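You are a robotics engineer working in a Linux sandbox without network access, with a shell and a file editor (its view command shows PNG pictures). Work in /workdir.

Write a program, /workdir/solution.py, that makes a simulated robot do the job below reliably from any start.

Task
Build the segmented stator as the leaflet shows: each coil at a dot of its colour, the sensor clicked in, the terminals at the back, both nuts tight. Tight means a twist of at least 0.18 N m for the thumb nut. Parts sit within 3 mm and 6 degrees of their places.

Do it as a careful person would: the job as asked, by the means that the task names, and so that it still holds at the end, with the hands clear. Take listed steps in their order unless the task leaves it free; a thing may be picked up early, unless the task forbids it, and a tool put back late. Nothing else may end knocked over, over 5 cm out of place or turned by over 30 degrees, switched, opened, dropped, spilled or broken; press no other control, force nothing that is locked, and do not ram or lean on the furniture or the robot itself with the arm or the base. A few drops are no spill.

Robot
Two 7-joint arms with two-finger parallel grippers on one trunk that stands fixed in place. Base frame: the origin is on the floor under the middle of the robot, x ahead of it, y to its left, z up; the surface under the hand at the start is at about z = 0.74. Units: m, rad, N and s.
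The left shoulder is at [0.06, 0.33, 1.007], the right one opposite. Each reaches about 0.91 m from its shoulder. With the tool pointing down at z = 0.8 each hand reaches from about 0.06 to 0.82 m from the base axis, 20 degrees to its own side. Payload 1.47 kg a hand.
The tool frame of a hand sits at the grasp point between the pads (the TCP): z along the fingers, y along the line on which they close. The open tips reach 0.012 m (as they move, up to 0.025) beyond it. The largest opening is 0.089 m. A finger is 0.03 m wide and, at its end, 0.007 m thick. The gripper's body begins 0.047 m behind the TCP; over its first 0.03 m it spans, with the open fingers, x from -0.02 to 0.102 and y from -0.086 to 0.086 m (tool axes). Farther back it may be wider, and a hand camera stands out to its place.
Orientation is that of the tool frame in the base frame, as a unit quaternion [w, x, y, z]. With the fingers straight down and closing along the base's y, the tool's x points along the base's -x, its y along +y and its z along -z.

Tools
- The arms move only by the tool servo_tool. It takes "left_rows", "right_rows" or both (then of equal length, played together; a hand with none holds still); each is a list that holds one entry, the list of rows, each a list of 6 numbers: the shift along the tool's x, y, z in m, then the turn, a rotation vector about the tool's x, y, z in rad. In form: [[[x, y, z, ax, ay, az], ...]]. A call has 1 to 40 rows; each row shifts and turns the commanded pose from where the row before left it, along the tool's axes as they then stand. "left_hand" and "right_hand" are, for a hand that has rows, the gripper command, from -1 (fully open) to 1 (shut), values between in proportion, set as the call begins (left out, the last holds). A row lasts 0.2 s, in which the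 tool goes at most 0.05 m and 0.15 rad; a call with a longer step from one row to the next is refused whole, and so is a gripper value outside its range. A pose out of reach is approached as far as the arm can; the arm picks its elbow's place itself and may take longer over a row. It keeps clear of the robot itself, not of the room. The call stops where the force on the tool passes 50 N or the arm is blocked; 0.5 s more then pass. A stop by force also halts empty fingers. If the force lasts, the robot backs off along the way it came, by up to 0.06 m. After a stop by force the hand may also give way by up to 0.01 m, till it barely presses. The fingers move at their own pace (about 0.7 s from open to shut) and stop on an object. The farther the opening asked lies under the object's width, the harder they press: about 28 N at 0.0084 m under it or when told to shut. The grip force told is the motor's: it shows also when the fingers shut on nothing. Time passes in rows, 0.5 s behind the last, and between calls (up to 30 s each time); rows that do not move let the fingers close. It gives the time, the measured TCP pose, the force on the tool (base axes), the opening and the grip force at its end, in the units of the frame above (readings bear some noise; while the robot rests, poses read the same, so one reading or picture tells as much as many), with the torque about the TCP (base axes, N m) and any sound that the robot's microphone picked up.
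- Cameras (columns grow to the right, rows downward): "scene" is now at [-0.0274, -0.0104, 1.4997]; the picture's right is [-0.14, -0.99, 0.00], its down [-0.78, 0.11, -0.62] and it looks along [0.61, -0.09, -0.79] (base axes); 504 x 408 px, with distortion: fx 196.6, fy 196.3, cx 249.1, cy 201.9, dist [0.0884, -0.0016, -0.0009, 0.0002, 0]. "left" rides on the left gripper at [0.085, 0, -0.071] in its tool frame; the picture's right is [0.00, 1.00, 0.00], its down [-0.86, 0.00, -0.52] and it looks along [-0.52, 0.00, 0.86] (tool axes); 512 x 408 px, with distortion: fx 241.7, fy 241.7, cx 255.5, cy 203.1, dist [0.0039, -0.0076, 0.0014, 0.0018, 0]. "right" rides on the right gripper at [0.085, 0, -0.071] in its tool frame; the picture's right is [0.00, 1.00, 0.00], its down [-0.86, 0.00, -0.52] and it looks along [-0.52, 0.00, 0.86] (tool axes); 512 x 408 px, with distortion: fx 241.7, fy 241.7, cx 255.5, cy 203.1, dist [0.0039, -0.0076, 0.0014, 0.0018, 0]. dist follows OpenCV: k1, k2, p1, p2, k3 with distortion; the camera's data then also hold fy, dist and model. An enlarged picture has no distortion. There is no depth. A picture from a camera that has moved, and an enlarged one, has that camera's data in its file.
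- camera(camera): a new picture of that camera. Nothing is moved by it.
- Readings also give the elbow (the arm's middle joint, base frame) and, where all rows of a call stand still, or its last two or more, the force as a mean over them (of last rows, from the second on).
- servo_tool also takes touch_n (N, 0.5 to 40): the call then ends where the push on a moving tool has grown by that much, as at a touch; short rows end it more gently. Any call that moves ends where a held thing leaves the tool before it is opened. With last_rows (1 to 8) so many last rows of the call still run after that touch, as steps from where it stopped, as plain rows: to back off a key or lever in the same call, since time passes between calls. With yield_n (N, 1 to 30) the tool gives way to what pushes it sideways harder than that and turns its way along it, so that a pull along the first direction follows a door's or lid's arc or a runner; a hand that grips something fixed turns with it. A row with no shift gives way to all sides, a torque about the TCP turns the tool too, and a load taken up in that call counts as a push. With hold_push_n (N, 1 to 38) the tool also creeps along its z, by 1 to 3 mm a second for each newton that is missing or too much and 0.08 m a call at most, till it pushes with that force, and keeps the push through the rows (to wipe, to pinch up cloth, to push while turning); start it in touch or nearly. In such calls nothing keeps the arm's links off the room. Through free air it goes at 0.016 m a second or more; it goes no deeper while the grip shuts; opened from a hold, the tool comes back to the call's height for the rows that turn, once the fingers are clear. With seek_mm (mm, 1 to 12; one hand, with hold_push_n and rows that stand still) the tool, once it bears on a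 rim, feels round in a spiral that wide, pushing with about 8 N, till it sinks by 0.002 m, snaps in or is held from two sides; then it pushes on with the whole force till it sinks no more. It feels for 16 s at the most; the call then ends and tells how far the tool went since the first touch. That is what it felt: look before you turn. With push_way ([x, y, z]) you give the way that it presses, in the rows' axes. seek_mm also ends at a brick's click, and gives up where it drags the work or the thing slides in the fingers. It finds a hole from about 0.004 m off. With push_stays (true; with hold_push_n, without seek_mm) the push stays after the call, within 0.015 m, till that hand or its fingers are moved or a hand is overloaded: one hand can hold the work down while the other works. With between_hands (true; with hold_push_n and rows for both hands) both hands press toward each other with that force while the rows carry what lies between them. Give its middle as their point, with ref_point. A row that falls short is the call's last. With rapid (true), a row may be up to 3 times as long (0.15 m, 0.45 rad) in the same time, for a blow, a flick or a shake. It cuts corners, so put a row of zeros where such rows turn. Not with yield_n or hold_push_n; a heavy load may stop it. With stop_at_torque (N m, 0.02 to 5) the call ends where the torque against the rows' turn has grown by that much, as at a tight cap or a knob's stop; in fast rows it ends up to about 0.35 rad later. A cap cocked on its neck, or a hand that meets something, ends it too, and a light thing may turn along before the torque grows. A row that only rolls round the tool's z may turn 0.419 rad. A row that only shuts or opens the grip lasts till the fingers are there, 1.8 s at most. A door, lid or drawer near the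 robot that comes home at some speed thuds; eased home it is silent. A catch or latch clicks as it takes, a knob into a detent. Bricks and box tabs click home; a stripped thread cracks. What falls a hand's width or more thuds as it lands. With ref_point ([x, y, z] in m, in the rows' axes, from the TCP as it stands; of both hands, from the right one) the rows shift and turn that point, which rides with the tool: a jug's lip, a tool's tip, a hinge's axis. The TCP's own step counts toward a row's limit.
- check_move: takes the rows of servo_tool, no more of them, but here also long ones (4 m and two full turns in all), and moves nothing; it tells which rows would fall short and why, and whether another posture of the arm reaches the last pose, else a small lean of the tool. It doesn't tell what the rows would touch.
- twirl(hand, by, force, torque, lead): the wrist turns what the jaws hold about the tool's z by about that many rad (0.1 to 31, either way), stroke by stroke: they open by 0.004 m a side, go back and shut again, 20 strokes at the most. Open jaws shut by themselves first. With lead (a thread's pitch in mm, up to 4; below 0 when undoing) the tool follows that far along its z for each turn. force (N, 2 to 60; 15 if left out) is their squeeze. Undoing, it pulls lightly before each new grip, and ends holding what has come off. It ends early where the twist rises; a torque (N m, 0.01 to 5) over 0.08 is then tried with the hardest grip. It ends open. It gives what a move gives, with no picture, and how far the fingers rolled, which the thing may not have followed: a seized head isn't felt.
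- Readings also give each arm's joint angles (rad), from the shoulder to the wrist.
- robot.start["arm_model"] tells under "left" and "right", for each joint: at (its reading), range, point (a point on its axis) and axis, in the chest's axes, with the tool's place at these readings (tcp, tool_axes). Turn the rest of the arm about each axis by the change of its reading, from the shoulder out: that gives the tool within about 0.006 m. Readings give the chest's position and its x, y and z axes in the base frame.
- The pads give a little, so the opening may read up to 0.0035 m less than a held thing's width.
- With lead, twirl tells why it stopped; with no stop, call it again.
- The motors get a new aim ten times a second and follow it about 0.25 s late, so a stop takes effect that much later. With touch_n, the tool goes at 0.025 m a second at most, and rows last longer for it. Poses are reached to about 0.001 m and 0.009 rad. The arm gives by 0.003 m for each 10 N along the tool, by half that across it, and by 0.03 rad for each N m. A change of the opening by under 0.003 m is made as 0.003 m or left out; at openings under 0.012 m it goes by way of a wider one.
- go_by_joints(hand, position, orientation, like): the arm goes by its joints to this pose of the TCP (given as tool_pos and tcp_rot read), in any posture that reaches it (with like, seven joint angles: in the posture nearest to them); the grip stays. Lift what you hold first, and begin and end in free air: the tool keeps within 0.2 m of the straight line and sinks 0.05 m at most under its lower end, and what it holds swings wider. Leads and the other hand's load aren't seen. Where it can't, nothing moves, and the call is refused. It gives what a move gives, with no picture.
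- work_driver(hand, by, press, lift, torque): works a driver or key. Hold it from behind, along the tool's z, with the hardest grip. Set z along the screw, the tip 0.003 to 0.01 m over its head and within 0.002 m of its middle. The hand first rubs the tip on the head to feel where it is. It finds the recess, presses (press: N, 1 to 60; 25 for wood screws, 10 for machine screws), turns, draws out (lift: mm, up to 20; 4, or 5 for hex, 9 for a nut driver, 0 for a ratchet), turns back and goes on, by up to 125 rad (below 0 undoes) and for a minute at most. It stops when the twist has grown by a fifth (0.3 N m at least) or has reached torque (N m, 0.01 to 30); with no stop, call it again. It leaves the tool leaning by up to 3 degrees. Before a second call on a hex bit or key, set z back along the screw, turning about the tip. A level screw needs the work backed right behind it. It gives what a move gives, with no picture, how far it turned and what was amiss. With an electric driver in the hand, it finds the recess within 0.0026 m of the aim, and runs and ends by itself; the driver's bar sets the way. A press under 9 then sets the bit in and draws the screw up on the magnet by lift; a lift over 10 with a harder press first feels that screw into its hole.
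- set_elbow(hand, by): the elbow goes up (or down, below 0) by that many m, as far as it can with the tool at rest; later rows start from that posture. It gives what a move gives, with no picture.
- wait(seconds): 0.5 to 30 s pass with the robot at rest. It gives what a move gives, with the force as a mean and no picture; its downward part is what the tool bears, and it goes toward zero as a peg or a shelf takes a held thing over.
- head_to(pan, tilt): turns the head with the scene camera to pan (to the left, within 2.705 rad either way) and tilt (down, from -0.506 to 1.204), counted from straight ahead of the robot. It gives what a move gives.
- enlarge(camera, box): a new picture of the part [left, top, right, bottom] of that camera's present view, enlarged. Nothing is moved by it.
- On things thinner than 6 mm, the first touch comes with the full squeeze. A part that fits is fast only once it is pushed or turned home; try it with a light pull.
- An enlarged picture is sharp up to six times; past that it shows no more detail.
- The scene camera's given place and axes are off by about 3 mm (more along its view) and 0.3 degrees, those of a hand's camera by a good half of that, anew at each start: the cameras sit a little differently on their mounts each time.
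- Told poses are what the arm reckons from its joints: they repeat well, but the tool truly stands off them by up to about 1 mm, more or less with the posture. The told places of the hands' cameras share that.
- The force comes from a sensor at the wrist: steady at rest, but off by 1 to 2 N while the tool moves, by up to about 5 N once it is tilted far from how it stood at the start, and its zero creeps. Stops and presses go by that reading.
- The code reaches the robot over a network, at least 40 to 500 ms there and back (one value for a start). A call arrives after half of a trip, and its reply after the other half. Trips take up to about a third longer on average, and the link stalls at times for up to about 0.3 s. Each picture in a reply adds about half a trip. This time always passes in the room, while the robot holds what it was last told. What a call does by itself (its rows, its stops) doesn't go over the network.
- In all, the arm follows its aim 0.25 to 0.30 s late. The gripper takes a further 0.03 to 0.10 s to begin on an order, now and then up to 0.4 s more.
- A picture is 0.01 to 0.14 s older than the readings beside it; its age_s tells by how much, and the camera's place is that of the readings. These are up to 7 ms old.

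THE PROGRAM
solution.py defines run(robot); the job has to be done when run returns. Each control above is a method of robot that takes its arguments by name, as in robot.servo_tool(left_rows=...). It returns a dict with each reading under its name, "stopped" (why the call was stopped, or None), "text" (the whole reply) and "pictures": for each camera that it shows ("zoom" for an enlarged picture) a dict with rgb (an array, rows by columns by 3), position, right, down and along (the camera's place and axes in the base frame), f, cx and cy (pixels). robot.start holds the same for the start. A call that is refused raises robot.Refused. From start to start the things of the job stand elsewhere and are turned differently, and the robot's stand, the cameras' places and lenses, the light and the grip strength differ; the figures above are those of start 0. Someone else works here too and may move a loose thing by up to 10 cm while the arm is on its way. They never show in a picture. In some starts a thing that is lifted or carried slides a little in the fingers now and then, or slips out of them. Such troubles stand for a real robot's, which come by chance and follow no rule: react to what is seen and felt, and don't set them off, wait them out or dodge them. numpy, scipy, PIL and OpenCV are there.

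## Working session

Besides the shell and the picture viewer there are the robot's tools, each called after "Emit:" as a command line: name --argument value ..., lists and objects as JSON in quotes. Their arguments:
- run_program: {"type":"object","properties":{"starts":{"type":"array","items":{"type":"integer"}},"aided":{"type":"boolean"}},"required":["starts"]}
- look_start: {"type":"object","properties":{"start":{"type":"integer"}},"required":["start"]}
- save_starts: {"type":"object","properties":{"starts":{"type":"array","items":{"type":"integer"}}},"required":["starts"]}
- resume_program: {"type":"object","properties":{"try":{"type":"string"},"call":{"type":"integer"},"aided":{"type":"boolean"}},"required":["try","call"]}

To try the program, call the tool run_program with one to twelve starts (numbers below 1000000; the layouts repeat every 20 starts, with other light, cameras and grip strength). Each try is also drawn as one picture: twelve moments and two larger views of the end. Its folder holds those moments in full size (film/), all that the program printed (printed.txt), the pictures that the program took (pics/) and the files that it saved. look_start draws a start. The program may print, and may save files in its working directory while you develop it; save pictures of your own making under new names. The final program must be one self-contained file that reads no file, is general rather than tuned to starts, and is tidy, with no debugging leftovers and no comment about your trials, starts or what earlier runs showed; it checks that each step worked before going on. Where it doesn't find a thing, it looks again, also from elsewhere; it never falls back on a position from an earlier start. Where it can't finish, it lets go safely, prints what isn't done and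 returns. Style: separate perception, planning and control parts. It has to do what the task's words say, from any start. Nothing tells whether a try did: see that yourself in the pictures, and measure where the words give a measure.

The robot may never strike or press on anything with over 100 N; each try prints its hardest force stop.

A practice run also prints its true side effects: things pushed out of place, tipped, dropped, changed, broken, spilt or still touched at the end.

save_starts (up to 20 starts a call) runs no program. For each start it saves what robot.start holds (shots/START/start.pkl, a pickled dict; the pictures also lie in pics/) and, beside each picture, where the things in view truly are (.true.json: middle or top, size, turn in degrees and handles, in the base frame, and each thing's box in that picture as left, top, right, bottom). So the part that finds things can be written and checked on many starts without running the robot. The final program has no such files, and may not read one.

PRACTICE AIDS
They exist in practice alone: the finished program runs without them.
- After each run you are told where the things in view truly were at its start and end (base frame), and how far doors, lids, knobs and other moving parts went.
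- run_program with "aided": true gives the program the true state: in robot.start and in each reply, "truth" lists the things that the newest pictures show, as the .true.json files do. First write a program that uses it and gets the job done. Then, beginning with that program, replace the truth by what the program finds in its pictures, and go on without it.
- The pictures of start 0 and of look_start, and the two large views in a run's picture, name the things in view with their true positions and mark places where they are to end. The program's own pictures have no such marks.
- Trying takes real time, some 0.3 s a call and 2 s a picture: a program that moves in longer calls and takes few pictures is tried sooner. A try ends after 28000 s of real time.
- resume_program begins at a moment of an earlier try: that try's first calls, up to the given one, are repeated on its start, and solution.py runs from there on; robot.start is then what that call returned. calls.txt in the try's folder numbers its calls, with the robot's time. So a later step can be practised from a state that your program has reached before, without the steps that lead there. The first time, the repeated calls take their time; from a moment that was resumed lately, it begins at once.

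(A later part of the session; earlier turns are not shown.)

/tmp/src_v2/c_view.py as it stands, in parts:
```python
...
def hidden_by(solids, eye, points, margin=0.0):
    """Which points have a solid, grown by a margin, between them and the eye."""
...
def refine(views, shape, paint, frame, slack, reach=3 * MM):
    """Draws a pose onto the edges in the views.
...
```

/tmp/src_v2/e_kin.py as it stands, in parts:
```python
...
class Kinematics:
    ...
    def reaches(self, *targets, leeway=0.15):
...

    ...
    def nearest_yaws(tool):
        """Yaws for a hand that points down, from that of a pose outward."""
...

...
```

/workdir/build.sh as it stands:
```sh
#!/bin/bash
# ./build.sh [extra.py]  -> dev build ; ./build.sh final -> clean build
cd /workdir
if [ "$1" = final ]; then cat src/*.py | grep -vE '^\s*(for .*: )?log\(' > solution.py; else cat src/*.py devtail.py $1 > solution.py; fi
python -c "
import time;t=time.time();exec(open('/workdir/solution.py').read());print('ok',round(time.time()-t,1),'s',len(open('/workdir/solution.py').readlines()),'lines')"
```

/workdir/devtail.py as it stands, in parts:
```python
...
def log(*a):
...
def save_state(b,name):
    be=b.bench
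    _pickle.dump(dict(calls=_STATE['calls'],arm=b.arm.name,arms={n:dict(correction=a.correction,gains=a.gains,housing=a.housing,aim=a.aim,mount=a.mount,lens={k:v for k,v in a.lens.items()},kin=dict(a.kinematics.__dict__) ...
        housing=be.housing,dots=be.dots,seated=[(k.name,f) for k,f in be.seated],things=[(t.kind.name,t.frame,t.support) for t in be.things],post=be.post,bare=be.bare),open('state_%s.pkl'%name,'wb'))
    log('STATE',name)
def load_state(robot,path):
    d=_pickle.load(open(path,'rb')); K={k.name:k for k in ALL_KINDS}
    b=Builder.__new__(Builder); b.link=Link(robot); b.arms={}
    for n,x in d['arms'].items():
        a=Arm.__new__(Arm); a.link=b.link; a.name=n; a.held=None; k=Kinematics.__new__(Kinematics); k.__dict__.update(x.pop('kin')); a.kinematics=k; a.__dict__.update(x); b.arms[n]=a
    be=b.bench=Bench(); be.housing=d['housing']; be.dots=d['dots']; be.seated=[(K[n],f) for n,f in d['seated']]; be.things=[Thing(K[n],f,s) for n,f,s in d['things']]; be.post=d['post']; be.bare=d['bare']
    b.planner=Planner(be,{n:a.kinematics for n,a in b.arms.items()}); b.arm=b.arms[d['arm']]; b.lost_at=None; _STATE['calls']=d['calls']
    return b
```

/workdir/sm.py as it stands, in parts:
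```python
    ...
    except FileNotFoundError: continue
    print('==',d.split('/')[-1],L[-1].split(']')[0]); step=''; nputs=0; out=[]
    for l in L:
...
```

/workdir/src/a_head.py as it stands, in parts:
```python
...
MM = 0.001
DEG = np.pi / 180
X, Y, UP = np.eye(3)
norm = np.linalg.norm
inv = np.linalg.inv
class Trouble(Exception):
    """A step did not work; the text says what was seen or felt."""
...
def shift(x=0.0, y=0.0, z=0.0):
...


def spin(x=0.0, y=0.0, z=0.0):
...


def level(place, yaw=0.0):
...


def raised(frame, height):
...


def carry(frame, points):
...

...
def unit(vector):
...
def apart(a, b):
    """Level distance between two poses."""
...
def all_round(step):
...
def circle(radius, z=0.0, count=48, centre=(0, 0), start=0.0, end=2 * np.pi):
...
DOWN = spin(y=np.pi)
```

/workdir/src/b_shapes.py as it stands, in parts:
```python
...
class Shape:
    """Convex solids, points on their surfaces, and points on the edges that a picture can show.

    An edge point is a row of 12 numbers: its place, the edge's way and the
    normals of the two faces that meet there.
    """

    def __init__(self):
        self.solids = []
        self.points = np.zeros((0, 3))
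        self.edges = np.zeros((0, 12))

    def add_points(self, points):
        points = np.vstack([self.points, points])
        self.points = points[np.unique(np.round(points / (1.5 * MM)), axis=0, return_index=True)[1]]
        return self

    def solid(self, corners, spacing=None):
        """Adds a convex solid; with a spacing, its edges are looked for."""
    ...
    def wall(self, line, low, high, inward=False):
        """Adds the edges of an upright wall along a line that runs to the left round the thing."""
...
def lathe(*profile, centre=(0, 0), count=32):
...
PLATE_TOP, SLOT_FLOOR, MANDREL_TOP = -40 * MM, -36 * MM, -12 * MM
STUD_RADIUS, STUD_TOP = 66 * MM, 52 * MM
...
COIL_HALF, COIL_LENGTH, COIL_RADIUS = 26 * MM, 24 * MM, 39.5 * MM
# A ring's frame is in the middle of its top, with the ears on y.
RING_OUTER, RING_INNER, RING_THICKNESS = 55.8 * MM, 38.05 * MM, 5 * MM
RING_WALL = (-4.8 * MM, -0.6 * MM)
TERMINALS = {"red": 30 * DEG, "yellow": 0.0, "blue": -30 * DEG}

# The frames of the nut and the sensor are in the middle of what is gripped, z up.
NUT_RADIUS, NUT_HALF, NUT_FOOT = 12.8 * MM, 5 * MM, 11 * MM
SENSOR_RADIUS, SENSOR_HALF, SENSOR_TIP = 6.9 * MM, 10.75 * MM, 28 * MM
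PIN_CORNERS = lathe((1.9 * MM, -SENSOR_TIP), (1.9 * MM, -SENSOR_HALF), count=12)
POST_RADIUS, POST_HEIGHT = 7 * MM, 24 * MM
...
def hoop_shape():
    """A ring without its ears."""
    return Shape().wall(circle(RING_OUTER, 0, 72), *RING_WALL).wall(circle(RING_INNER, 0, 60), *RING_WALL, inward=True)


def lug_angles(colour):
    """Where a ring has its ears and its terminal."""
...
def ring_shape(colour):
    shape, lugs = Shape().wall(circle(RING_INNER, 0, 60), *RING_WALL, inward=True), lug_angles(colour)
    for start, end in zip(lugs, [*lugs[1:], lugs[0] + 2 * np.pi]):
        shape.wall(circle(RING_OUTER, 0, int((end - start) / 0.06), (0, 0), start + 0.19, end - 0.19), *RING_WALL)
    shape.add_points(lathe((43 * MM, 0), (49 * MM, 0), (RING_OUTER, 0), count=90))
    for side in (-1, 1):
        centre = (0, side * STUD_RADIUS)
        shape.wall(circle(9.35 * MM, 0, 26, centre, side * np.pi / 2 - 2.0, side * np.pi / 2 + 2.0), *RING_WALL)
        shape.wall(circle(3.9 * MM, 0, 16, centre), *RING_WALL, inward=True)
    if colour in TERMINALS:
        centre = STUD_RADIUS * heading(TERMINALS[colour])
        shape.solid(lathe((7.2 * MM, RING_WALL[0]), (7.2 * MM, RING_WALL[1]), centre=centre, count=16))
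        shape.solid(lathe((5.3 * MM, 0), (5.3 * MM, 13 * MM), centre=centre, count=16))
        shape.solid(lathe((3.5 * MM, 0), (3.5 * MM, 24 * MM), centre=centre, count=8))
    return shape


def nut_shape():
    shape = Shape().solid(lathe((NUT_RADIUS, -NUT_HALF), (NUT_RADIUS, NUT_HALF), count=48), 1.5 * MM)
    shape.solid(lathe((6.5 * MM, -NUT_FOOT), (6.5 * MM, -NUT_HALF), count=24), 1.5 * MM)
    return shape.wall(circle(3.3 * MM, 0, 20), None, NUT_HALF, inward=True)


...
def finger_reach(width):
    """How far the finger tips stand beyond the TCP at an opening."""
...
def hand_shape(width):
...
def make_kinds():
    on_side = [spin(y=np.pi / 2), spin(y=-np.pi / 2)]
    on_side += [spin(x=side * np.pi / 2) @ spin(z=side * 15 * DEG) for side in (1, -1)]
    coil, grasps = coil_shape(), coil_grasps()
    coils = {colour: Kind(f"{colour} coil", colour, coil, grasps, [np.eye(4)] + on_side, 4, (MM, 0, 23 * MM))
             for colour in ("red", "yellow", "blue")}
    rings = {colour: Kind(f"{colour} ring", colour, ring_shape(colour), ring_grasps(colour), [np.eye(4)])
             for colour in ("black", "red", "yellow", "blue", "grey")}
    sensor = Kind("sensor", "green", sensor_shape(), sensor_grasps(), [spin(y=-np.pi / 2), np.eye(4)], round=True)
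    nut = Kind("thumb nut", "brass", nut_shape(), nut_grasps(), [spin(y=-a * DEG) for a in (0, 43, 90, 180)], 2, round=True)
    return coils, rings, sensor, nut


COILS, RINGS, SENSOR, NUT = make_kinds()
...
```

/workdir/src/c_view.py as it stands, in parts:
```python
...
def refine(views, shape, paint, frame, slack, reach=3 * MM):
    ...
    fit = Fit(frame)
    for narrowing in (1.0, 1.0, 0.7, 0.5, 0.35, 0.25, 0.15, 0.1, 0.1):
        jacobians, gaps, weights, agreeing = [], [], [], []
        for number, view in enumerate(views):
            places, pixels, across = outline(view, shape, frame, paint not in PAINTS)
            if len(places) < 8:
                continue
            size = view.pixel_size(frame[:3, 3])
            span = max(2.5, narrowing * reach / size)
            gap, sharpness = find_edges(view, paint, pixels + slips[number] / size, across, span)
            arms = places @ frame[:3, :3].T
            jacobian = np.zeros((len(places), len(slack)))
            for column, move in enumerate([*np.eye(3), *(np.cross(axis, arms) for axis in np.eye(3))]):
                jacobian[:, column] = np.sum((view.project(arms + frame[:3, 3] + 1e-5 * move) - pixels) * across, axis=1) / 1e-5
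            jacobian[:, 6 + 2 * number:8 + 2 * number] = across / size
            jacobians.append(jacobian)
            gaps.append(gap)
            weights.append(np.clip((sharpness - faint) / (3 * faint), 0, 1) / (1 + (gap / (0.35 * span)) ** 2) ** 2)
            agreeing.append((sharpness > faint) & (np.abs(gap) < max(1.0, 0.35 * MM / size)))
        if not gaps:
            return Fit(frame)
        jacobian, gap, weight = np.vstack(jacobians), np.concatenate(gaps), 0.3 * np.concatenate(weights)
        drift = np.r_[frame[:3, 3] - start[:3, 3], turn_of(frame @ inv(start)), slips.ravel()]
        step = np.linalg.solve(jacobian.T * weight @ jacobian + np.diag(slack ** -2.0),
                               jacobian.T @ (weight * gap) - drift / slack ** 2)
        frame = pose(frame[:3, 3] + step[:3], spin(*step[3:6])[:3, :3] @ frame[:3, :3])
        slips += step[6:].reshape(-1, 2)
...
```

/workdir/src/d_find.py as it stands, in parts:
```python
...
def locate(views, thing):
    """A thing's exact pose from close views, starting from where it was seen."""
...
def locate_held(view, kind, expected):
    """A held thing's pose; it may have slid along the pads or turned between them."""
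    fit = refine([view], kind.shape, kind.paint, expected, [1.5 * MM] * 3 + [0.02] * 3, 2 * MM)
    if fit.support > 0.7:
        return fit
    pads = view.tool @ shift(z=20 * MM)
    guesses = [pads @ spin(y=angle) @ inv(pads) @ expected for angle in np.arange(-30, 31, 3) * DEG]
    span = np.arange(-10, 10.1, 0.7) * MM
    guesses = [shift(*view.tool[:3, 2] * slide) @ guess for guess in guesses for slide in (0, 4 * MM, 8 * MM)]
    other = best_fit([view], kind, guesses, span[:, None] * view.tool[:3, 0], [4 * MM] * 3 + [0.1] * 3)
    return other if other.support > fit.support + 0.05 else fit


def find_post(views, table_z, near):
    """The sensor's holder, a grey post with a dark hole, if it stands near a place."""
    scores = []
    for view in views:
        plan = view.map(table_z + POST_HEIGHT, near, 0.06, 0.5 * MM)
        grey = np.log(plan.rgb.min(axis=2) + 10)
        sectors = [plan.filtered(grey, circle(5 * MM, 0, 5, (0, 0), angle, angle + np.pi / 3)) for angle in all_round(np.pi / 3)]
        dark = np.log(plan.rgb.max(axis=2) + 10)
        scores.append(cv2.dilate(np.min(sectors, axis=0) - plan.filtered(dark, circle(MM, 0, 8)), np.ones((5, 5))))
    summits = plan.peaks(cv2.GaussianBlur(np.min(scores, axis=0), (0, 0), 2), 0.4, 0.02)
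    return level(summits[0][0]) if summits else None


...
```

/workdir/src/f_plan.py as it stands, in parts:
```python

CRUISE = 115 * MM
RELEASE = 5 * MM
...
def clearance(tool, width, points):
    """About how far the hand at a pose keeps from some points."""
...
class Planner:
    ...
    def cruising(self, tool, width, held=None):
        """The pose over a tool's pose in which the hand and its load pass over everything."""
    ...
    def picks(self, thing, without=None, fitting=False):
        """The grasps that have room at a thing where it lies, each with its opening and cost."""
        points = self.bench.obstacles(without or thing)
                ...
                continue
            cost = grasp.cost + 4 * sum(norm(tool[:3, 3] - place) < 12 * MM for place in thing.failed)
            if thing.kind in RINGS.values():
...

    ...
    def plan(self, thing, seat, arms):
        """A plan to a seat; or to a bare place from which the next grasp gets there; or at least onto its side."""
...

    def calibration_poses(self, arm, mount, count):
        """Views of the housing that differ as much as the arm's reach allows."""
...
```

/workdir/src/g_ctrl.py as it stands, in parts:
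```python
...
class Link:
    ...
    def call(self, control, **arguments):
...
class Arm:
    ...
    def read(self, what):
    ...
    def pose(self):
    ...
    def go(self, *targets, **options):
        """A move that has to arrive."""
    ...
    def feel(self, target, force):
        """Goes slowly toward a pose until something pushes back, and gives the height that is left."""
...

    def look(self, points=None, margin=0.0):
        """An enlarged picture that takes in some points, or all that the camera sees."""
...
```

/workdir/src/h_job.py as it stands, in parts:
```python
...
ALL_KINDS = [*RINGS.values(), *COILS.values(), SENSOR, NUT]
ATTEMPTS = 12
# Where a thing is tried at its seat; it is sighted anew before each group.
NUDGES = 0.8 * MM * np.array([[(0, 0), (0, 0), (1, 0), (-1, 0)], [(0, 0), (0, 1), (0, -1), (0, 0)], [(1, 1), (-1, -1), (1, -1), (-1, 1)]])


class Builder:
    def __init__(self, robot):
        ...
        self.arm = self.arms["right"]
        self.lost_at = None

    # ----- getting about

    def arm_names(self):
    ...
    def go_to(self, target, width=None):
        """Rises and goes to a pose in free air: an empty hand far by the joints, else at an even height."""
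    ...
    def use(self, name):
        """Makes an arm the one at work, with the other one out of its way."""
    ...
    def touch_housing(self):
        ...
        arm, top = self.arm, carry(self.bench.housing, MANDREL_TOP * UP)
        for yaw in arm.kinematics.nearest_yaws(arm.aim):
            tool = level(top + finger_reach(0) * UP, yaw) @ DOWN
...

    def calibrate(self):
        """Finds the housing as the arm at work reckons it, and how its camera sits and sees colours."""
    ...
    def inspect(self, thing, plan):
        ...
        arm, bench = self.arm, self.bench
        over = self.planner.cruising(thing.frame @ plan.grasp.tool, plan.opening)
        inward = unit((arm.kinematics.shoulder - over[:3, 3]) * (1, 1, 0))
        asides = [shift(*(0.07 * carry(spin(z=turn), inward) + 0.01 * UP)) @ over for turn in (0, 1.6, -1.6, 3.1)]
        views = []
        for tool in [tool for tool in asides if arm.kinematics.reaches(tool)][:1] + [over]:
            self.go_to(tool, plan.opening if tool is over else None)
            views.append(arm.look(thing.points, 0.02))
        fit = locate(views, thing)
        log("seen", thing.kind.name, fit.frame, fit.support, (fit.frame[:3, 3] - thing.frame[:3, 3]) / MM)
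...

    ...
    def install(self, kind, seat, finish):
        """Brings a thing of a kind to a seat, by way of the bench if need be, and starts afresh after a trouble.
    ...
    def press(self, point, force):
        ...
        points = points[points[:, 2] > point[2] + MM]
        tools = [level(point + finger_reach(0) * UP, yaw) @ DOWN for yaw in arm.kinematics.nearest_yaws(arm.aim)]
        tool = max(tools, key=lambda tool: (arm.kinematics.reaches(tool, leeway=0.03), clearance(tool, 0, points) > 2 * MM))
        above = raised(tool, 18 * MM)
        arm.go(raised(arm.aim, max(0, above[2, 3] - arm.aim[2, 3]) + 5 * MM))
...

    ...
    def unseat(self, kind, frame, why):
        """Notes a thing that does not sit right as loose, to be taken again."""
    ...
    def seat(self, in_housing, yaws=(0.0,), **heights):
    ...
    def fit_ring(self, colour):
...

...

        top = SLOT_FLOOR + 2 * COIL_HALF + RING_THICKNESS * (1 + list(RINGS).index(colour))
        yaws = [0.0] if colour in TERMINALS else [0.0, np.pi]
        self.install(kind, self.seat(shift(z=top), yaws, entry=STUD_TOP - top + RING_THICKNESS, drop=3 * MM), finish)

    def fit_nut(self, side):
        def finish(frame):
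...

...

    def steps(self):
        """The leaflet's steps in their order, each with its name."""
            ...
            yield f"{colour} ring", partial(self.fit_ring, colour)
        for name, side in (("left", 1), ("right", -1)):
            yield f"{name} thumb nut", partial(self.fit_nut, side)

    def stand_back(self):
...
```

View /workdir/my/a.png

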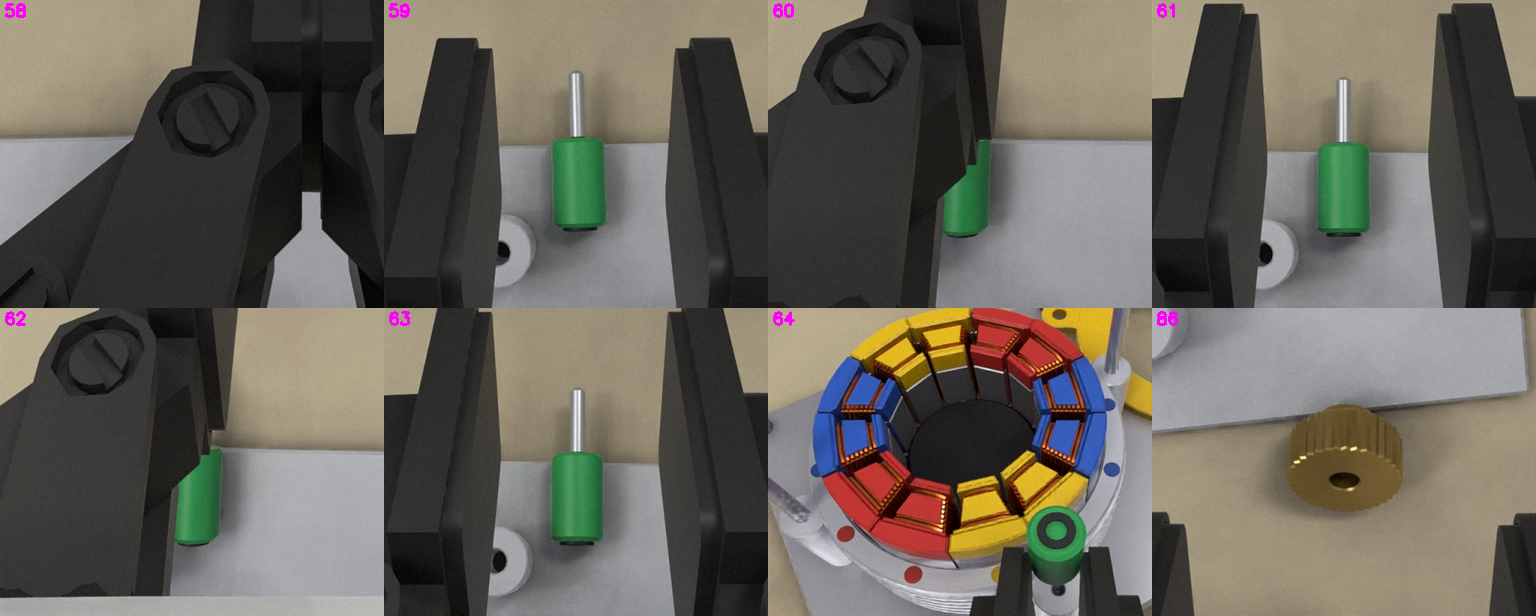

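```bash
cd /workdir && python - <<'E'
p='src/b_shapes.py'; s=open(p).read()
s=s.replace('''RING_OUTER, RING_INNER, RING_THICKNESS = 55.8 * MM, 38.05 * MM, 5 * MM
RING_WALL = (-4.8 * MM, -0.6 * MM)
''','''RING_OUTER, RING_INNER = 55.8 * MM, 38.05 * MM
RING_THICKNESS = {"black": 5 * MM, "red": 5 * MM, "yellow": 5 * MM, "blue": 5 * MM, "grey": 6 * MM}
RING_TOPS = dict(zip(RING_THICKNESS, SLOT_FLOOR + 2 * COIL_HALF + np.cumsum(list(RING_THICKNESS.values()))))
''')
s=s.replace('''    return Shape().wall(circle(RING_OUTER, 0, 72), *RING_WALL).wall(circle(RING_INNER, 0, 60), *RING_WALL, inward=True)''',
'''    return Shape().wall(circle(RING_OUTER, 0, 72), -5 * MM, 0).wall(circle(RING_INNER, 0, 60), -5 * MM, 0, inward=True)''')
s=s.replace('''    shape, lugs = Shape().wall(circle(RING_INNER, 0, 60), *RING_WALL, inward=True), lug_angles(colour)''','''    wall = (0.2 * MM - RING_THICKNESS[colour], -0.6 * MM)
    shape, lugs = Shape().wall(circle(RING_INNER, 0, 60), *wall, inward=True), lug_angles(colour)''')
s=s.replace("*RING_WALL","*wall").replace("RING_WALL[","wall[")
s=s.replace('''             for colour in ("black", "red", "yellow", "blue", "grey")}''','''             for colour in RING_THICKNESS}''')
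s=s.replace('''    normals of the two faces that meet there.
    """

    def __init__(self):
''','''    normals of the two faces that meet there. `roughness` is how far a true
    edge may lie from it.
    """

    def __init__(self, roughness=0.35 * MM):
        self.roughness = roughness
''')
s=s.replace("shape = Shape().solid(lathe((NUT_RADIUS, -NUT_HALF), (NUT_RADIUS, NUT_HALF), count=48), 1.5 * MM)","shape = Shape(0.55 * MM).solid(lathe((NUT_RADIUS, -NUT_HALF), (NUT_RADIUS, NUT_HALF), count=96), 0.9 * MM)")
s=s.replace("return shape.wall(circle(3.3 * MM, 0, 20), None, NUT_HALF, inward=True)","return shape.wall(circle(3.3 * MM, 0, 32), None, NUT_HALF, inward=True)")
s=s.replace('''NUT_RADIUS, NUT_HALF, NUT_FOOT = 12.8 * MM, 5 * MM, 11 * MM
''','''NUT_RADIUS, NUT_HALF, NUT_FOOT = 12.8 * MM, 5 * MM, 11 * MM
THREAD_PITCH, THREAD_START = 1 * MM, STUD_TOP + NUT_FOOT - 4.2 * MM
''')
open(p,'w').write(s)

p='src/c_view.py'; s=open(p).read()
s=s.replace("max(1.0, 0.35 * MM / size)","max(1.0, shape.roughness / size)")
s=s.replace("span = max(2.5, narrowing * reach / size)","span = max(2.5, narrowing * reach / size, 2 * shape.roughness / size)")
open(p,'w').write(s)

p='src/d_find.py'; s=open(p).read()
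s=s.replace("return other if other.support > fit.support + 0.05 else fit","return other if other.support > fit.support + 0.12 else fit")
s=s.replace('''def find_post(''','''def locate_on_stud(view, expected):
    """A nut's pose on its stud, where only its height is in doubt."""
    slack = [0.4 * MM, 0.4 * MM, 3 * MM] + [0.001] * 3
    return max((refine([view], NUT.shape, NUT.paint, raised(expected, rise), slack) for rise in (0, 2.5 * MM, -2.5 * MM)),
               key=lambda fit: fit.support)


def find_post(''')
open(p,'w').write(s)

p='src/f_plan.py'; s=open(p).read()
s=s.replace("cost = grasp.cost + 4 * sum(norm(tool[:3, 3] - place) < 12 * MM for place in thing.failed)","cost = grasp.cost + 5 * sum(np.exp(-(norm(tool[:3, 3] - place) / (30 * MM)) ** 2) for place in thing.failed)")
s=s.replace('''    def calibration_poses(''','''    def downright(self, arm, tips, like, width):
        """Poses in reach with the finger tips pointing down at a point, from those turned most like a pose."""
        kinematics = self.kinematics[arm]
        tools = (level(tips + finger_reach(width) * UP, yaw) @ DOWN for yaw in kinematics.nearest_yaws(like))
        return (tool for tool in tools if kinematics.reaches(tool, self.cruising(tool, width), leeway=0.05))

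    def inspection_poses(self, arm, mount, thing, plan):
        """A pose beside a thing and one over it, from which the fingers hide as little as may be."""
        kinematics = self.kinematics[arm]
        tool = thing.frame @ plan.grasp.tool
        if tool[2, 2] > -0.95:
            tool = next(self.downright(arm, thing.frame[:3, 3], tool, plan.opening), tool)
        over = self.cruising(tool, plan.opening)
        inward = unit((kinematics.shoulder - over[:3, 3]) * (1, 1, 0))
        asides = [shift(*(0.07 * carry(spin(z=turn * DEG), inward) + 0.01 * UP)) @ over for turn in (0, 45, -45, 90, -90, 180)]
        points = thing.frame[:3, 3] + circle(max(0.04, norm(thing.kind.shape.points, axis=1).max()))

        def hidden(aside):
            local = carry(inv(aside), points)
            seen = carry(inv(mount), local)
            outside = np.any(np.abs(seen[:, :2]) > seen[:, 2:] * (1.0, 0.8), axis=1)
            return round(5 * np.mean(outside | hidden_by(hand_shape(round(plan.opening, 4)).solids[:-2], mount[:3, 3], local)))

        return sorted(filter(kinematics.reaches, asides), key=hidden)[:1] + [over]

    def calibration_poses(''')
open(p,'w').write(s)

p='src/g_ctrl.py'; s=open(p).read()
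s=s.replace('''    def look(self''','''    def twirl(self, angle, torque):
        """Screws down what is between the fingers, and tells whether the twist rose to the torque."""
        reply = self.link.call("twirl", hand=self.name, by=float(np.clip(angle, 0.1, 31)), torque=torque, lead=THREAD_PITCH / MM)
        self.aim, self.held = self.pose, None
        log("twirl", angle, self.pose, reply["stopped"], " ".join(reply["text"].split("head pan")[1].splitlines()[1:3]))
        return "rose to the torque" in (reply["stopped"] or "")

    def look(self''')
open(p,'w').write(s)

p='src/h_job.py'; s=open(p).read()
a=s.index("        over = self.planner.cruising(thing.frame @ plan.grasp.tool, plan.opening)"); b=s.index("        fit = locate(views, thing)")
s=s[:a]+'''        views = []
        for tool in self.planner.inspection_poses(arm.name, arm.mount, thing, plan):
            self.go_to(tool, plan.opening)
            views.append(arm.look(thing.points, 0.035 if thing.kind.round else 0.02))
'''+s[b:]
a=s.index("        for yaw in arm.kinematics.nearest_yaws(arm.aim):"); b=s.index("    def calibrate(self)")
s=s[:a]+'''        tool = next(self.planner.downright(arm.name, top, arm.aim, 0), None)
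        if tool is None:
            return None
        self.go_to(self.planner.cruising(tool, 0), 0)
        arm.go(raised(tool, 12 * MM))
        left = arm.feel(raised(tool, -8 * MM), 3)
        return self.bench.housing[2, 3] + left - 8 * MM if left > MM else None

'''+s[b:]
a=s.index("        tools = [level(point + finger_reach(0)"); b=s.index("        above = raised(tool, 18 * MM)")
s=s[:a]+'''        tool = next((tool for tool in self.planner.downright(arm.name, point, arm.aim, 0) if clearance(tool, 0, points) > 2 * MM), None)
        if tool is None:
            raise Trouble(f"the {arm.name} hand has no room to press")
'''+s[b:]
s=s.replace('''        top = SLOT_FLOOR + 2 * COIL_HALF + RING_THICKNESS * (1 + list(RINGS).index(colour))
''','''        top = RING_TOPS[colour]
''').replace("entry=STUD_TOP - top + RING_THICKNESS,","entry=STUD_TOP - top + RING_THICKNESS[colour],")
a=s.index("    def fit_nut(self"); b=s.index("    def steps(self)")
s=s[:a]+'''    def nut_height(self, frame):
        """The height of a nut over the housing's rim, seen from where the hand stands."""
        fit = locate_on_stud(self.arm.look(carry(frame, NUT.shape.points), 0.025), frame)
        log("nut", (fit.frame[2, 3] - self.bench.housing[2, 3]) / MM, fit.support)
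        if fit.support < 0.5:
            raise Trouble("the thumb nut is not seen on its stud")
        return fit.frame[2, 3] - self.bench.housing[2, 3]

    def start_nut(self, side):
        """Runs a nut down until it nearly bears; tightened alone, it would tip the rings."""
        def finish(frame):
            height = THREAD_START
            for _ in range(6):
                stuck = self.arm.twirl(min(20, 2 * np.pi * (height - SNUG) / THREAD_PITCH), TIGHT)
                height = self.nut_height(raised(frame, height - THREAD_START))
                if height < SNUG + (1.0 if stuck else 0.4) * MM:
                    self.nuts[side] = (self.arm.name, raised(frame, height - THREAD_START))
                    return
            self.unseat(NUT, raised(frame, height - THREAD_START), "does not run down its stud")

        self.install(NUT, self.seat(shift(0, side * STUD_RADIUS, THREAD_START), all_round(30 * DEG), entry=5 * MM, drop=0), finish)

    def tighten_nut(self, side):
        name, frame = self.nuts[side]
        self.use(name)
        arm, opening = self.arm, 2 * NUT_RADIUS + 12 * MM
        tool = next(self.planner.downright(name, carry(frame, -3 * MM * UP), arm.aim, opening))
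        if apart(arm.pose, tool) > 2 * MM:
            self.go_to(self.planner.cruising(tool, opening), opening)
            if arm.feel(tool, 4) > 3 * MM:
                raise Trouble("the fingers don't get round the thumb nut")
        if not any(arm.twirl(12, TIGHT) for _ in range(3)):
            raise Trouble("the thumb nut does not get tight")
        if self.nut_height(frame) > SNUG + 1.0 * MM:
            raise Trouble("the thumb nut is tight before it bears on the grey ring")

'''+s[b:]
s=s.replace('''        for name, side in (("left", 1), ("right", -1)):
            yield f"{name} thumb nut", partial(self.fit_nut, side)
''','''        yield "left thumb nut", partial(self.start_nut, 1)
        yield "right thumb nut", partial(self.start_nut, -1)
        yield "tightening the right nut", partial(self.tighten_nut, -1)
        yield "tightening the left nut", partial(self.tighten_nut, 1)
        yield "checking the right nut", partial(self.tighten_nut, -1)
''')
s=s.replace('''ATTEMPTS = 12
''','''ATTEMPTS = 12
# The twist that the nuts get, in N m, and their height when they nearly bear.
TIGHT, SNUG = 0.26, RING_TOPS["grey"] + NUT_FOOT + 0.3 * MM
''')
s=s.replace('''        self.lost_at = None

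''','''        self.lost_at = None
        self.nuts = {}

''',1)
open(p,'w').write(s)
p='devtail.py'; s=open(p).read()
s=s.replace("b.lost_at=None;","b.lost_at=None; b.nuts=d.get('nuts',{});").replace("post=be.post,","post=be.post,nuts=b.nuts,")
open(p,'w').write(s)
E
grep -n "RING_THICKNESS" src/*.py | cut -c1-120; python t7.py | tail -7; ./build.sh
```

```text
src/b_shapes.py:92:RING_THICKNESS = {"black": 5 * MM, "red": 5 * MM, "yellow": 5 * MM, "blue": 5 * MM, "grey": 6 * MM}
src/b_shapes.py:93:RING_TOPS = dict(zip(RING_THICKNESS, SLOT_FLOOR + 2 * COIL_HALF + np.cumsum(list(RING_THICKNESS.value
src/b_shapes.py:148:    wall = (0.2 * MM - RING_THICKNESS[colour], -0.6 * MM)
src/b_shapes.py:305:             for colour in RING_THICKNESS}
src/h_job.py:401:        self.install(kind, self.seat(shift(z=top), yaws, entry=STUD_TOP - top + RING_THICKNESS[colour],
grey 020_start9 98 <[0.6, 0.6, 41.7] y0.1 t0.1> [ 0.1184 -0.0086 -0.0229] 0.7983193277310925
grey 020_start9 105 <[0.2, 0.4, 43.3] y-0.2 t1.9> [-1.9064 -0.2893 -0.331 ] 0.6990291262135923
grey 020_start4 95 <[0.1, 0.5, 41.2] y-0.2 t0.3> [ 0.1734  0.2088 -0.1572] 0.6945337620578779
grey 020_start4 90 <[0.9, 0.7, 41.2] y0.0 t0.2> [0.0374 0.1964 0.0197] 0.7700534759358288
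<[1.0, -0.7, -0.5] y-0.0 t0.6> 0.7452830188679245 <[1.0, -0.7, -0.5] y-0.0 t0.6> 0.7452830188679245
<[0.9, -0.6, -0.9] y0.0 t0.5> 0.7282608695652174 <[0.9, -0.6, -0.9] y0.0 t0.5> 0.7282608695652174
<[-0.5, 0.2, -1.1] y0.0 t0.3> 0.8351648351648352 <[-0.5, 0.2, -1.1] y0.0 t0.3> 0.8351648351648352
ok 0.8 s 1948 lines
```

```bash
cd /workdir && sed -i 's/^CRUISE = 115/CRUISE = 120/' src/f_plan.py && sed -i "s/L\[-1\].split(']')\[0\]/L[-1][:22]/" sm.py && ./build.sh; nproc
```

```text
ok 0.6 s 1948 lines
2
```

Emit:
run_program --starts '[100,105,117,110]'

```text
start 100: the program ran to its end; ended at 370 s after 180 calls; force stops 0; side effects: none; picture: runs/021_start100/film.png
truly, at the start (base frame, m): red coil segment middle [0.438, 0.334, 0.77], turned 0.0 degrees; red coil segment middle [0.437, 0.276, 0.77], turned 3.0 degrees; yellow coil segment middle [0.494, 0.334, 0.77], turned -3.0 degrees; yellow coil segment middle [0.493, 0.276, 0.77], turned 0.0 degrees; blue coil segment middle [0.55, 0.333, 0.77], turned -6.0 degrees; blue coil segment middle [0.549, 0.275, 0.77], turned -3.0 degrees; red coil segment middle [0.437, 0.218, 0.77], turned 6.0 degrees; red coil segment middle [0.437, 0.16, 0.77], turned 9.0 degrees; yellow coil segment middle [0.493, 0.218, 0.77], turned 3.0 degrees; yellow coil segment middle [0.493, 0.16, 0.77], turned 6.0 degrees; blue coil segment middle [0.549, 0.217, 0.77], turned 0.0 degrees; blue coil segment middle [0.548, 0.159, 0.77], turned 3.0 degrees; black bus ring middle [0.514, -0.222, 0.756], turned -85.0 degrees; red bus ring middle [0.494, -0.413, 0.768], turned -129.0 degrees; yellow bus ring middle [0.682, -0.207, 0.768], turned -85.0 degrees; blue bus ring middle [0.726, -0.485, 0.762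], turned 95.0 degrees
truly, at the end (base frame, m): red coil segment middle [0.673, -0.038, 0.778], turned -45.0 degrees; red coil segment middle [0.656, -0.048, 0.778], turned -75.0 degrees; yellow coil segment middle [0.494, 0.334, 0.77], turned -3.0 degrees; yellow coil segment middle [0.493, 0.276, 0.77], turned 0.0 degrees; blue coil segment middle [0.55, 0.333, 0.77], turned -6.0 degrees; blue coil segment middle [0.549, 0.275, 0.77], turned -3.0 degrees; red coil segment middle [0.617, 0.019, 0.778], turned 135.0 degrees; red coil segment middle [0.635, 0.028, 0.778], turned 105.0 degrees; yellow coil segment middle [0.493, 0.218, 0.77], turned 3.0 degrees; yellow coil segment middle [0.493, 0.16, 0.77], turned 6.0 degrees; blue coil segment middle [0.549, 0.217, 0.77], turned 0.0 degrees; blue coil segment middle [0.549, 0.159, 0.77], turned 3.0 degrees; black bus ring middle [0.514, -0.222, 0.756], turned -85.0 degrees; red bus ring middle [0.494, -0.413, 0.768], turned -129.0 degrees; yellow bus ring middle [0.682, -0.207, 0.768], turned -85.0 degrees; blue bus ring middle [0.726, -0.485, 0.762], turned 95.0 degrees
Trying again: no hand has room to take the yellow coil.
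Trying again: no hand has room to take the yellow coil.
Trying again: no hand has room to take the yellow coil.
Trying again: no hand has room to take the yellow coil.
Trying again: no hand has room to take the yellow coil.
Trying again: no hand has room to take the yellow coil.
Trying again: no hand has room to take the yellow coil.
Trying again: no hand has room to take the yellow coil.
Trying again: no hand has room to take the yellow coil.
Trying again: no hand has room to take the yellow coil.
Trying again: no hand has room to take the yellow coil.
Trying again: no hand has room to take the yellow coil.
Stopped: the yellow coil could not be fitted (no hand has room to take the yellow coil).
Not done: yellow coil in slot 1, yellow coil in slot 6, yellow coil in slot 7, yellow coil in slot 12, blue coil in slot 2, blue coil in slot 3, blue coil in slot 8, blue coil in slot 9, sensor, black ring, red ring, yellow ring, blue ring, grey ring, left thumb nut, right thumb nut, tightening the right nut, tightening the left nut, checking the right nut.

start 105: the program ran to its end; ended at 1174 s after 538 calls; force stops 0; side effects: none; picture: runs/021_start105/film.png
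truly, at the start (base frame, m): red coil segment middle [0.337, 0.303, 0.77], turned 6.0 degrees; red coil segment middle [0.343, 0.246, 0.77], turned 9.0 degrees; yellow coil segment middle [0.392, 0.309, 0.77], turned 3.0 degrees; yellow coil segment middle [0.399, 0.252, 0.77], turned 6.0 degrees; blue coil segment middle [0.448, 0.315, 0.77], turned 0.0 degrees; blue coil segment middle [0.454, 0.258, 0.77], turned 3.0 degrees; red coil segment middle [0.349, 0.188, 0.77], turned 12.0 degrees; red coil segment middle [0.356, 0.13, 0.77], turned 15.0 degrees; yellow coil segment middle [0.405, 0.194, 0.77], turned 9.0 degrees; yellow coil segment middle [0.411, 0.136, 0.77], turned 12.0 degrees; blue coil segment middle [0.461, 0.2, 0.77], turned 6.0 degrees; blue coil segment middle [0.467, 0.142, 0.77], turned 9.0 degrees; black bus ring middle [0.424, -0.315, 0.756], turned -86.0 degrees; red bus ring middle [0.47, -0.553, 0.764], turned 1.0 degrees; yellow bus ring middle [0.619, -0.265, 0.765], turned 99.0 degrees; blue bus ring middle [0.678, -0.546, 0.763], turned 22.0 degrees
truly, at the end (base frame, m): red coil segment middle [0.573, -0.088, 0.778], turned -45.0 degrees; red coil segment middle [0.556, -0.099, 0.778], turned -75.0 degrees; yellow coil segment middle [0.584, -0.07, 0.778], turned -16.0 degrees; yellow coil segment middle [0.507, -0.07, 0.778], turned -165.0 degrees; blue coil segment middle [0.535, -0.099, 0.778], turned -105.0 degrees; blue coil segment middle [0.517, -0.089, 0.778], turned -135.0 degrees; red coil segment middle [0.517, -0.032, 0.778], turned 135.0 degrees; red coil segment middle [0.535, -0.022, 0.778], turned 105.0 degrees; yellow coil segment middle [0.506, -0.05, 0.778], turned 165.0 degrees; yellow coil segment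 middle [0.583, -0.05, 0.778], turned 15.0 degrees; blue coil segment middle [0.556, -0.021, 0.778], turned 75.0 degrees; blue coil segment middle [0.574, -0.032, 0.778], turned 45.0 degrees; black bus ring middle [0.544, -0.059, 0.806], turned -90.0 degrees; red bus ring middle [0.551, -0.06, 0.823], turned -90.0 degrees; yellow bus ring middle [0.553, -0.06, 0.828], turned -90.0 degrees; blue bus ring middle [0.678, -0.546, 0.763], turned 22.0 degrees
Trying again: the fingers met something 6 mm over their place at the yellow ring.
Trying again: go_by_joints was refused: it found no way there; nothing moved.
Trying again: go_by_joints was refused: it found no way there; nothing moved.
Trying again: go_by_joints was refused: it found no way there; nothing moved.
Trying again: go_by_joints was refused: it found no way there; nothing moved.
Trying again: go_by_joints was refused: it found no way there; nothing moved.
Trying again: go_by_joints was refused: it found no way there; nothing moved.
Trying again: go_by_joints was refused: it found no way there; nothing moved.
Trying again: go_by_joints was refused: it found no way there; nothing moved.
Trying again: go_by_joints was refused: it found no way there; nothing moved.
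Trying again: go_by_joints was refused: it found no way there; nothing moved.
Trying again: go_by_joints was refused: it found no way there; nothing moved.
Trying again: go_by_joints was refused: it found no way there; nothing moved.
Stopped: the blue ring could not be fitted (go_by_joints was refused: it found no way there; nothing moved).
Not done: blue ring, grey ring, left thumb nut, right thumb nut, tightening the right nut, tightening the left nut, checking the right nut.

start 117: the program ran to its end; ended at 1432 s after 705 calls; force stops 0; side effects: none; picture: runs/021_start117/film.png
truly, at the start (base frame, m): red coil segment middle [0.421, 0.313, 0.77], turned -5.0 degrees; red coil segment middle [0.417, 0.255, 0.77], turned -2.0 degrees; yellow coil segment middle [0.477, 0.309, 0.77], turned -8.0 degrees; yellow coil segment middle [0.473, 0.251, 0.77], turned -5.0 degrees; blue coil segment middle [0.533, 0.304, 0.77], turned -11.0 degrees; blue coil segment middle [0.528, 0.246, 0.77], turned -8.0 degrees; red coil segment middle [0.412, 0.197, 0.77], turned 1.0 degrees; red coil segment middle [0.407, 0.14, 0.77], turned 4.0 degrees; yellow coil segment middle [0.468, 0.193, 0.77], turned -2.0 degrees; yellow coil segment middle [0.463, 0.135, 0.77], turned 1.0 degrees; blue coil segment middle [0.524, 0.188, 0.77], turned -5.0 degrees; blue coil segment middle [0.519, 0.131, 0.77], turned -2.0 degrees; black bus ring middle [0.435, -0.302, 0.756], turned -88.0 degrees; red bus ring middle [0.422, -0.506, 0.768], turned -164.0 degrees; yellow bus ring middle [0.624, -0.246, 0.766], turned -16.0 degrees; blue bus ring middle [0.673, -0.547, 0.763], turned 29.0 degrees
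truly, at the end (base frame, m): red coil segment middle [0.623, -0.088, 0.778], turned -45.0 degrees; red coil segment middle [0.606, -0.099, 0.778], turned -75.0 degrees; yellow coil segment middle [0.633, -0.07, 0.778], turned -15.0 degrees; yellow coil segment middle [0.557, -0.071, 0.778], turned -166.0 degrees; blue coil segment middle [0.585, -0.099, 0.778], turned -105.0 degrees; blue coil segment middle [0.567, -0.088, 0.778], turned -136.0 degrees; red coil segment middle [0.567, -0.031, 0.778], turned 136.0 degrees; red coil segment middle [0.585, -0.022, 0.778], turned 105.0 degrees; yellow coil segment middle [0.557, -0.05, 0.778], turned 165.0 degrees; yellow coil segment middle [0.633, -0.049, 0.778], turned 15.0 degrees; blue coil segment middle [0.606, -0.021, 0.778], turned 75.0 degrees; blue coil segment middle [0.623, -0.032, 0.778], turned 44.0 degrees; black bus ring middle [0.594, -0.06, 0.806], turned -90.0 degrees; red bus ring middle [0.588, -0.151, 0.793], turned -50.0 degrees; yellow bus ring middle [0.624, -0.246, 0.766], turned -16.0 degrees; blue bus ring middle [0.673, -0.547, 0.763], turned 29.0 degrees
Trying again: the red ring has left the fingers.
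Trying again: no red ring was found.
Trying again: no red ring was found.
Trying again: no red ring was found.
Trying again: no red ring was found.
Trying again: no red ring was found.
Trying again: no red ring was found.
Trying again: no red ring was found.
Trying again: no red ring was found.
Trying again: no red ring was found.
Trying again: no red ring was found.
Trying again: no red ring was found.
Stopped: the red ring could not be fitted (no red ring was found).
Not done: red ring, yellow ring, blue ring, grey ring, left thumb nut, right thumb nut, tightening the right nut, tightening the left nut, checking the right nut.

start 110: the program ran to its end; ended at 445 s after 236 calls; force stops 0; side effects: none; picture: runs/021_start110/film.png
truly, at the start (base frame, m): red coil segment middle [0.469, 0.217, 0.77], turned -6.0 degrees; red coil segment middle [0.463, 0.16, 0.77], turned -3.0 degrees; yellow coil segment middle [0.524, 0.211, 0.77], turned -9.0 degrees; yellow coil segment middle [0.518, 0.154, 0.77], turned -6.0 degrees; blue coil segment middle [0.58, 0.206, 0.77], turned -12.0 degrees; blue coil segment middle [0.574, 0.148, 0.77], turned -9.0 degrees; red coil segment middle [0.457, 0.102, 0.77], turned 0.0 degrees; red coil segment middle [0.451, 0.044, 0.77], turned 3.0 degrees; yellow coil segment middle [0.512, 0.096, 0.77], turned -3.0 degrees; yellow coil segment middle [0.506, 0.038, 0.77], turned 0.0 degrees; blue coil segment middle [0.568, 0.09, 0.77], turned -6.0 degrees; blue coil segment middle [0.562, 0.033, 0.77], turned -3.0 degrees; black bus ring middle [0.49, -0.413, 0.756], turned -79.0 degrees; red bus ring middle [0.517, -0.639, 0.767], turned 12.0 degrees; yellow bus ring middle [0.727, -0.337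, 0.764], turned 134.0 degrees; blue bus ring middle [0.735, -0.592, 0.764], turned 50.0 degrees
truly, at the end (base frame, m): red coil segment middle [0.674, -0.188, 0.778], turned -45.0 degrees; red coil segment middle [0.656, -0.198, 0.778], turned -76.0 degrees; yellow coil segment middle [0.533, 0.059, 0.756], turned -126.0 degrees; yellow coil segment middle [0.606, -0.171, 0.778], turned -165.0 degrees; blue coil segment middle [0.58, 0.206, 0.77], turned -12.0 degrees; blue coil segment middle [0.574, 0.148, 0.77], turned -9.0 degrees; red coil segment middle [0.617, -0.131, 0.778], turned 134.0 degrees; red coil segment middle [0.635, -0.121, 0.778], turned 105.0 degrees; yellow coil segment middle [0.606, -0.149, 0.778], turned 164.0 degrees; yellow coil segment middle [0.683, -0.149, 0.778], turned 15.0 degrees; blue coil segment middle [0.568, 0.09, 0.77], turned -6.0 degrees; blue coil segment middle [0.563, 0.032, 0.77], turned -2.0 degrees; black bus ring middle [0.49, -0.413, 0.756], turned -79.0 degrees; red bus ring middle [0.517, -0.639, 0.767], turned 12.0 degrees; yellow bus ring middle [0.727, -0.337, 0.764], turned 134.0 degrees; blue bus ring middle [0.735, -0.592, 0.764], turned 50.0 degrees
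Trying again: the red coil is not seen between the fingers.
Trying again: the yellow coil has left the fingers.
Trying again: the yellow coil is no longer where it was seen.
Trying again: no hand has room to take the yellow coil.
Trying again: no hand has room to take the yellow coil.
Trying again: no hand has room to take the yellow coil.
Trying again: no hand has room to take the yellow coil.
Trying again: no hand has room to take the yellow coil.
Trying again: no hand has room to take the yellow coil.
Trying again: no hand has room to take the yellow coil.
Trying again: no hand has room to take the yellow coil.
Trying again: no hand has room to take the yellow coil.
Trying again: no hand has room to take the yellow coil.
Stopped: the yellow coil could not be fitted (no hand has room to take the yellow coil).
Not done: yellow coil in slot 12, blue coil in slot 2, blue coil in slot 3, blue coil in slot 8, blue coil in slot 9, sensor, black ring, red ring, yellow ring, blue ring, grey ring, left thumb nut, right thumb nut, tightening the right nut, tightening the left nut, checking the right nut.
```

```bash
cd /workdir; python sm.py 021
```

```text
== 021_start100 [336 c179 v41] TROUBLE
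   red_coil_in_slot_10 puts 2
   red_coil_in_slot_11 puts 2
   [336 c179 v41] yellow_coil_in_slot_1 TROUBLE no hand has room to take the yellow coil
   [336 c179 v41] yellow_coil_in_slot_1 TROUBLE no hand has room to take the yellow coil
   [336 c179 v41] yellow_coil_in_slot_1 TROUBLE no hand has room to take the yellow coil
   [336 c179 v41] yellow_coil_in_slot_1 TROUBLE no hand has room to take the yellow coil
   [336 c179 v41] yellow_coil_in_slot_1 TROUBLE no hand has room to take the yellow coil
   [336 c179 v41] yellow_coil_in_slot_1 TROUBLE no hand has room to take the yellow coil
   [336 c179 v41] yellow_coil_in_slot_1 TROUBLE no hand has room to take the yellow coil
   [336 c179 v41] yellow_coil_in_slot_1 TROUBLE no hand has room to take the yellow coil
   [336 c179 v41] yellow_coil_in_slot_1 TROUBLE no hand has room to take the yellow coil
   [336 c179 v41] yellow_coil_in_slot_1 TROUBLE no hand has room to take the yellow coil
   [336 c179 v41] yellow_coil_in_slot_1 TROUBLE no hand has room to take the yellow coil
   [336 c179 v41] yellow_coil_in_slot_1 TROUBLE no hand has room to take the yellow coil
   heard: []
== 021_start105 [1168 c537 v146] TROUB
   [749 c362 v70] yellow_ring TROUBLE the fingers met something 6 mm over their place at the yellow ring
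   [818 c394 v80] blue_ring TROUBLE go_by_joints was refused: it found no way there; nothing moved
   [850 c407 v86] blue_ring TROUBLE go_by_joints was refused: it found no way there; nothing moved
   [882 c420 v92] blue_ring TROUBLE go_by_joints was refused: it found no way there; nothing moved
   [914 c433 v98] blue_ring TROUBLE go_by_joints was refused: it found no way there; nothing moved
   [945 c446 v104] blue_ring TROUBLE go_by_joints was refused: it found no way there; nothing moved
   [977 c459 v110] blue_ring TROUBLE go_by_joints was refused: it found no way there; nothing moved
   [1010 c472 v116] blue_ring TROUBLE go_by_joints was refused: it found no way there; nothing moved
   [1042 c485 v122] blue_ring TROUBLE go_by_joints was refused: it found no way there; nothing moved
   [1073 c498 v128] blue_ring TROUBLE go_by_joints was refused: it found no way there; nothing moved
   [1105 c511 v134] blue_ring TROUBLE go_by_joints was refused: it found no way there; nothing moved
   [1136 c524 v140] blue_ring TROUBLE go_by_joints was refused: it found no way there; nothing moved
   [1168 c537 v146] blue_ring TROUBLE go_by_joints was refused: it found no way there; nothing moved
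   heard: ['snap']
== 021_start110 [410 c235 v52] TROUBLE
   [118 c64 v24] red_coil_in_slot_4 held 0.29 [0.65, 0.92, 0.03, -0.27, 0.02, -0.02, 23.9]
   [118 c64 v24] red_coil_in_slot_4 TROUBLE the red coil is not seen between the fingers
   [123 c68 v25] red_coil_in_slot_4 held 0.7400 [0.85, 0.89, 4.02, -0.15, 0.96, 0.07, 23.9]
   red_coil_in_slot_4 puts 2
   [384 c224 v48] yellow_coil_in_slot_12 TROUBLE the yellow coil has left the fingers
   [391 c227 v49] yellow_coil_in_slot_12 found yellow coil <[531.6, 56.4, 756.0] y-28.6 t90.1> 0.59
   [405 c232 v51] yellow_coil_in_slot_12 seen yellow coil <[530.5, 56.2, 756.7] y-24.5 t92.5> 0.22 [-1.1, -0.17, 0.71]
   [405 c232 v51] yellow_coil_in_slot_12 TROUBLE the yellow coil is no longer where it was seen
   [410 c235 v52] yellow_coil_in_slot_12 found yellow coil <[535.0, 60.6, 755.7] y135.3 t90.0> 0.62
   [410 c235 v52] yellow_coil_in_slot_12 TROUBLE no hand has room to take the yellow coil
   [410 c235 v52] yellow_coil_in_slot_12 TROUBLE no hand has room to take the yellow coil
   [410 c235 v52] yellow_coil_in_slot_12 TROUBLE no hand has room to take the yellow coil
   [410 c235 v52] yellow_coil_in_slot_12 TROUBLE no hand has room to take the yellow coil
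   [410 c235 v52] yellow_coil_in_slot_12 TROUBLE no hand has room to take the yellow coil
   [410 c235 v52] yellow_coil_in_slot_12 TROUBLE no hand has room to take the yellow coil
   [410 c235 v52] yellow_coil_in_slot_12 TROUBLE no hand has room to take the yellow coil
   [410 c235 v52] yellow_coil_in_slot_12 TROUBLE no hand has room to take the yellow coil
   [410 c235 v52] yellow_coil_in_slot_12 TROUBLE no hand has room to take the yellow coil
   [410 c235 v52] yellow_coil_in_slot_12 TROUBLE no hand has room to take the yellow coil
   heard: ['thud']
== 021_start117 [1426 c704 v226] TROUB
   red_coil_in_slot_11 puts 2
   [339 c191 v42] yellow_coil_in_slot_6 held 0.8000 [0.34, 0.46, 3.3, 0.21, -1.27, 0.02, 24.0]
   yellow_coil_in_slot_12 puts 2
   [690 c395 v72] red_ring TROUBLE the red ring has left the fingers
   [757 c424 v86] red_ring TROUBLE no red ring was found
   [823 c452 v100] red_ring TROUBLE no red ring was found
   [888 c480 v114] red_ring TROUBLE no red ring was found
   [957 c508 v128] red_ring TROUBLE no red ring was found
   [1025 c536 v142] red_ring TROUBLE no red ring was found
   [1093 c564 v156] red_ring TROUBLE no red ring was found
   [1159 c592 v170] red_ring TROUBLE no red ring was found
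   [1230 c620 v184] red_ring TROUBLE no red ring was found
   [1295 c648 v198] red_ring TROUBLE no red ring was found
   [1360 c676 v212] red_ring TROUBLE no red ring was found
   [1426 c704 v226] red_ring TROUBLE no red ring was found
   heard: ['snap']
```

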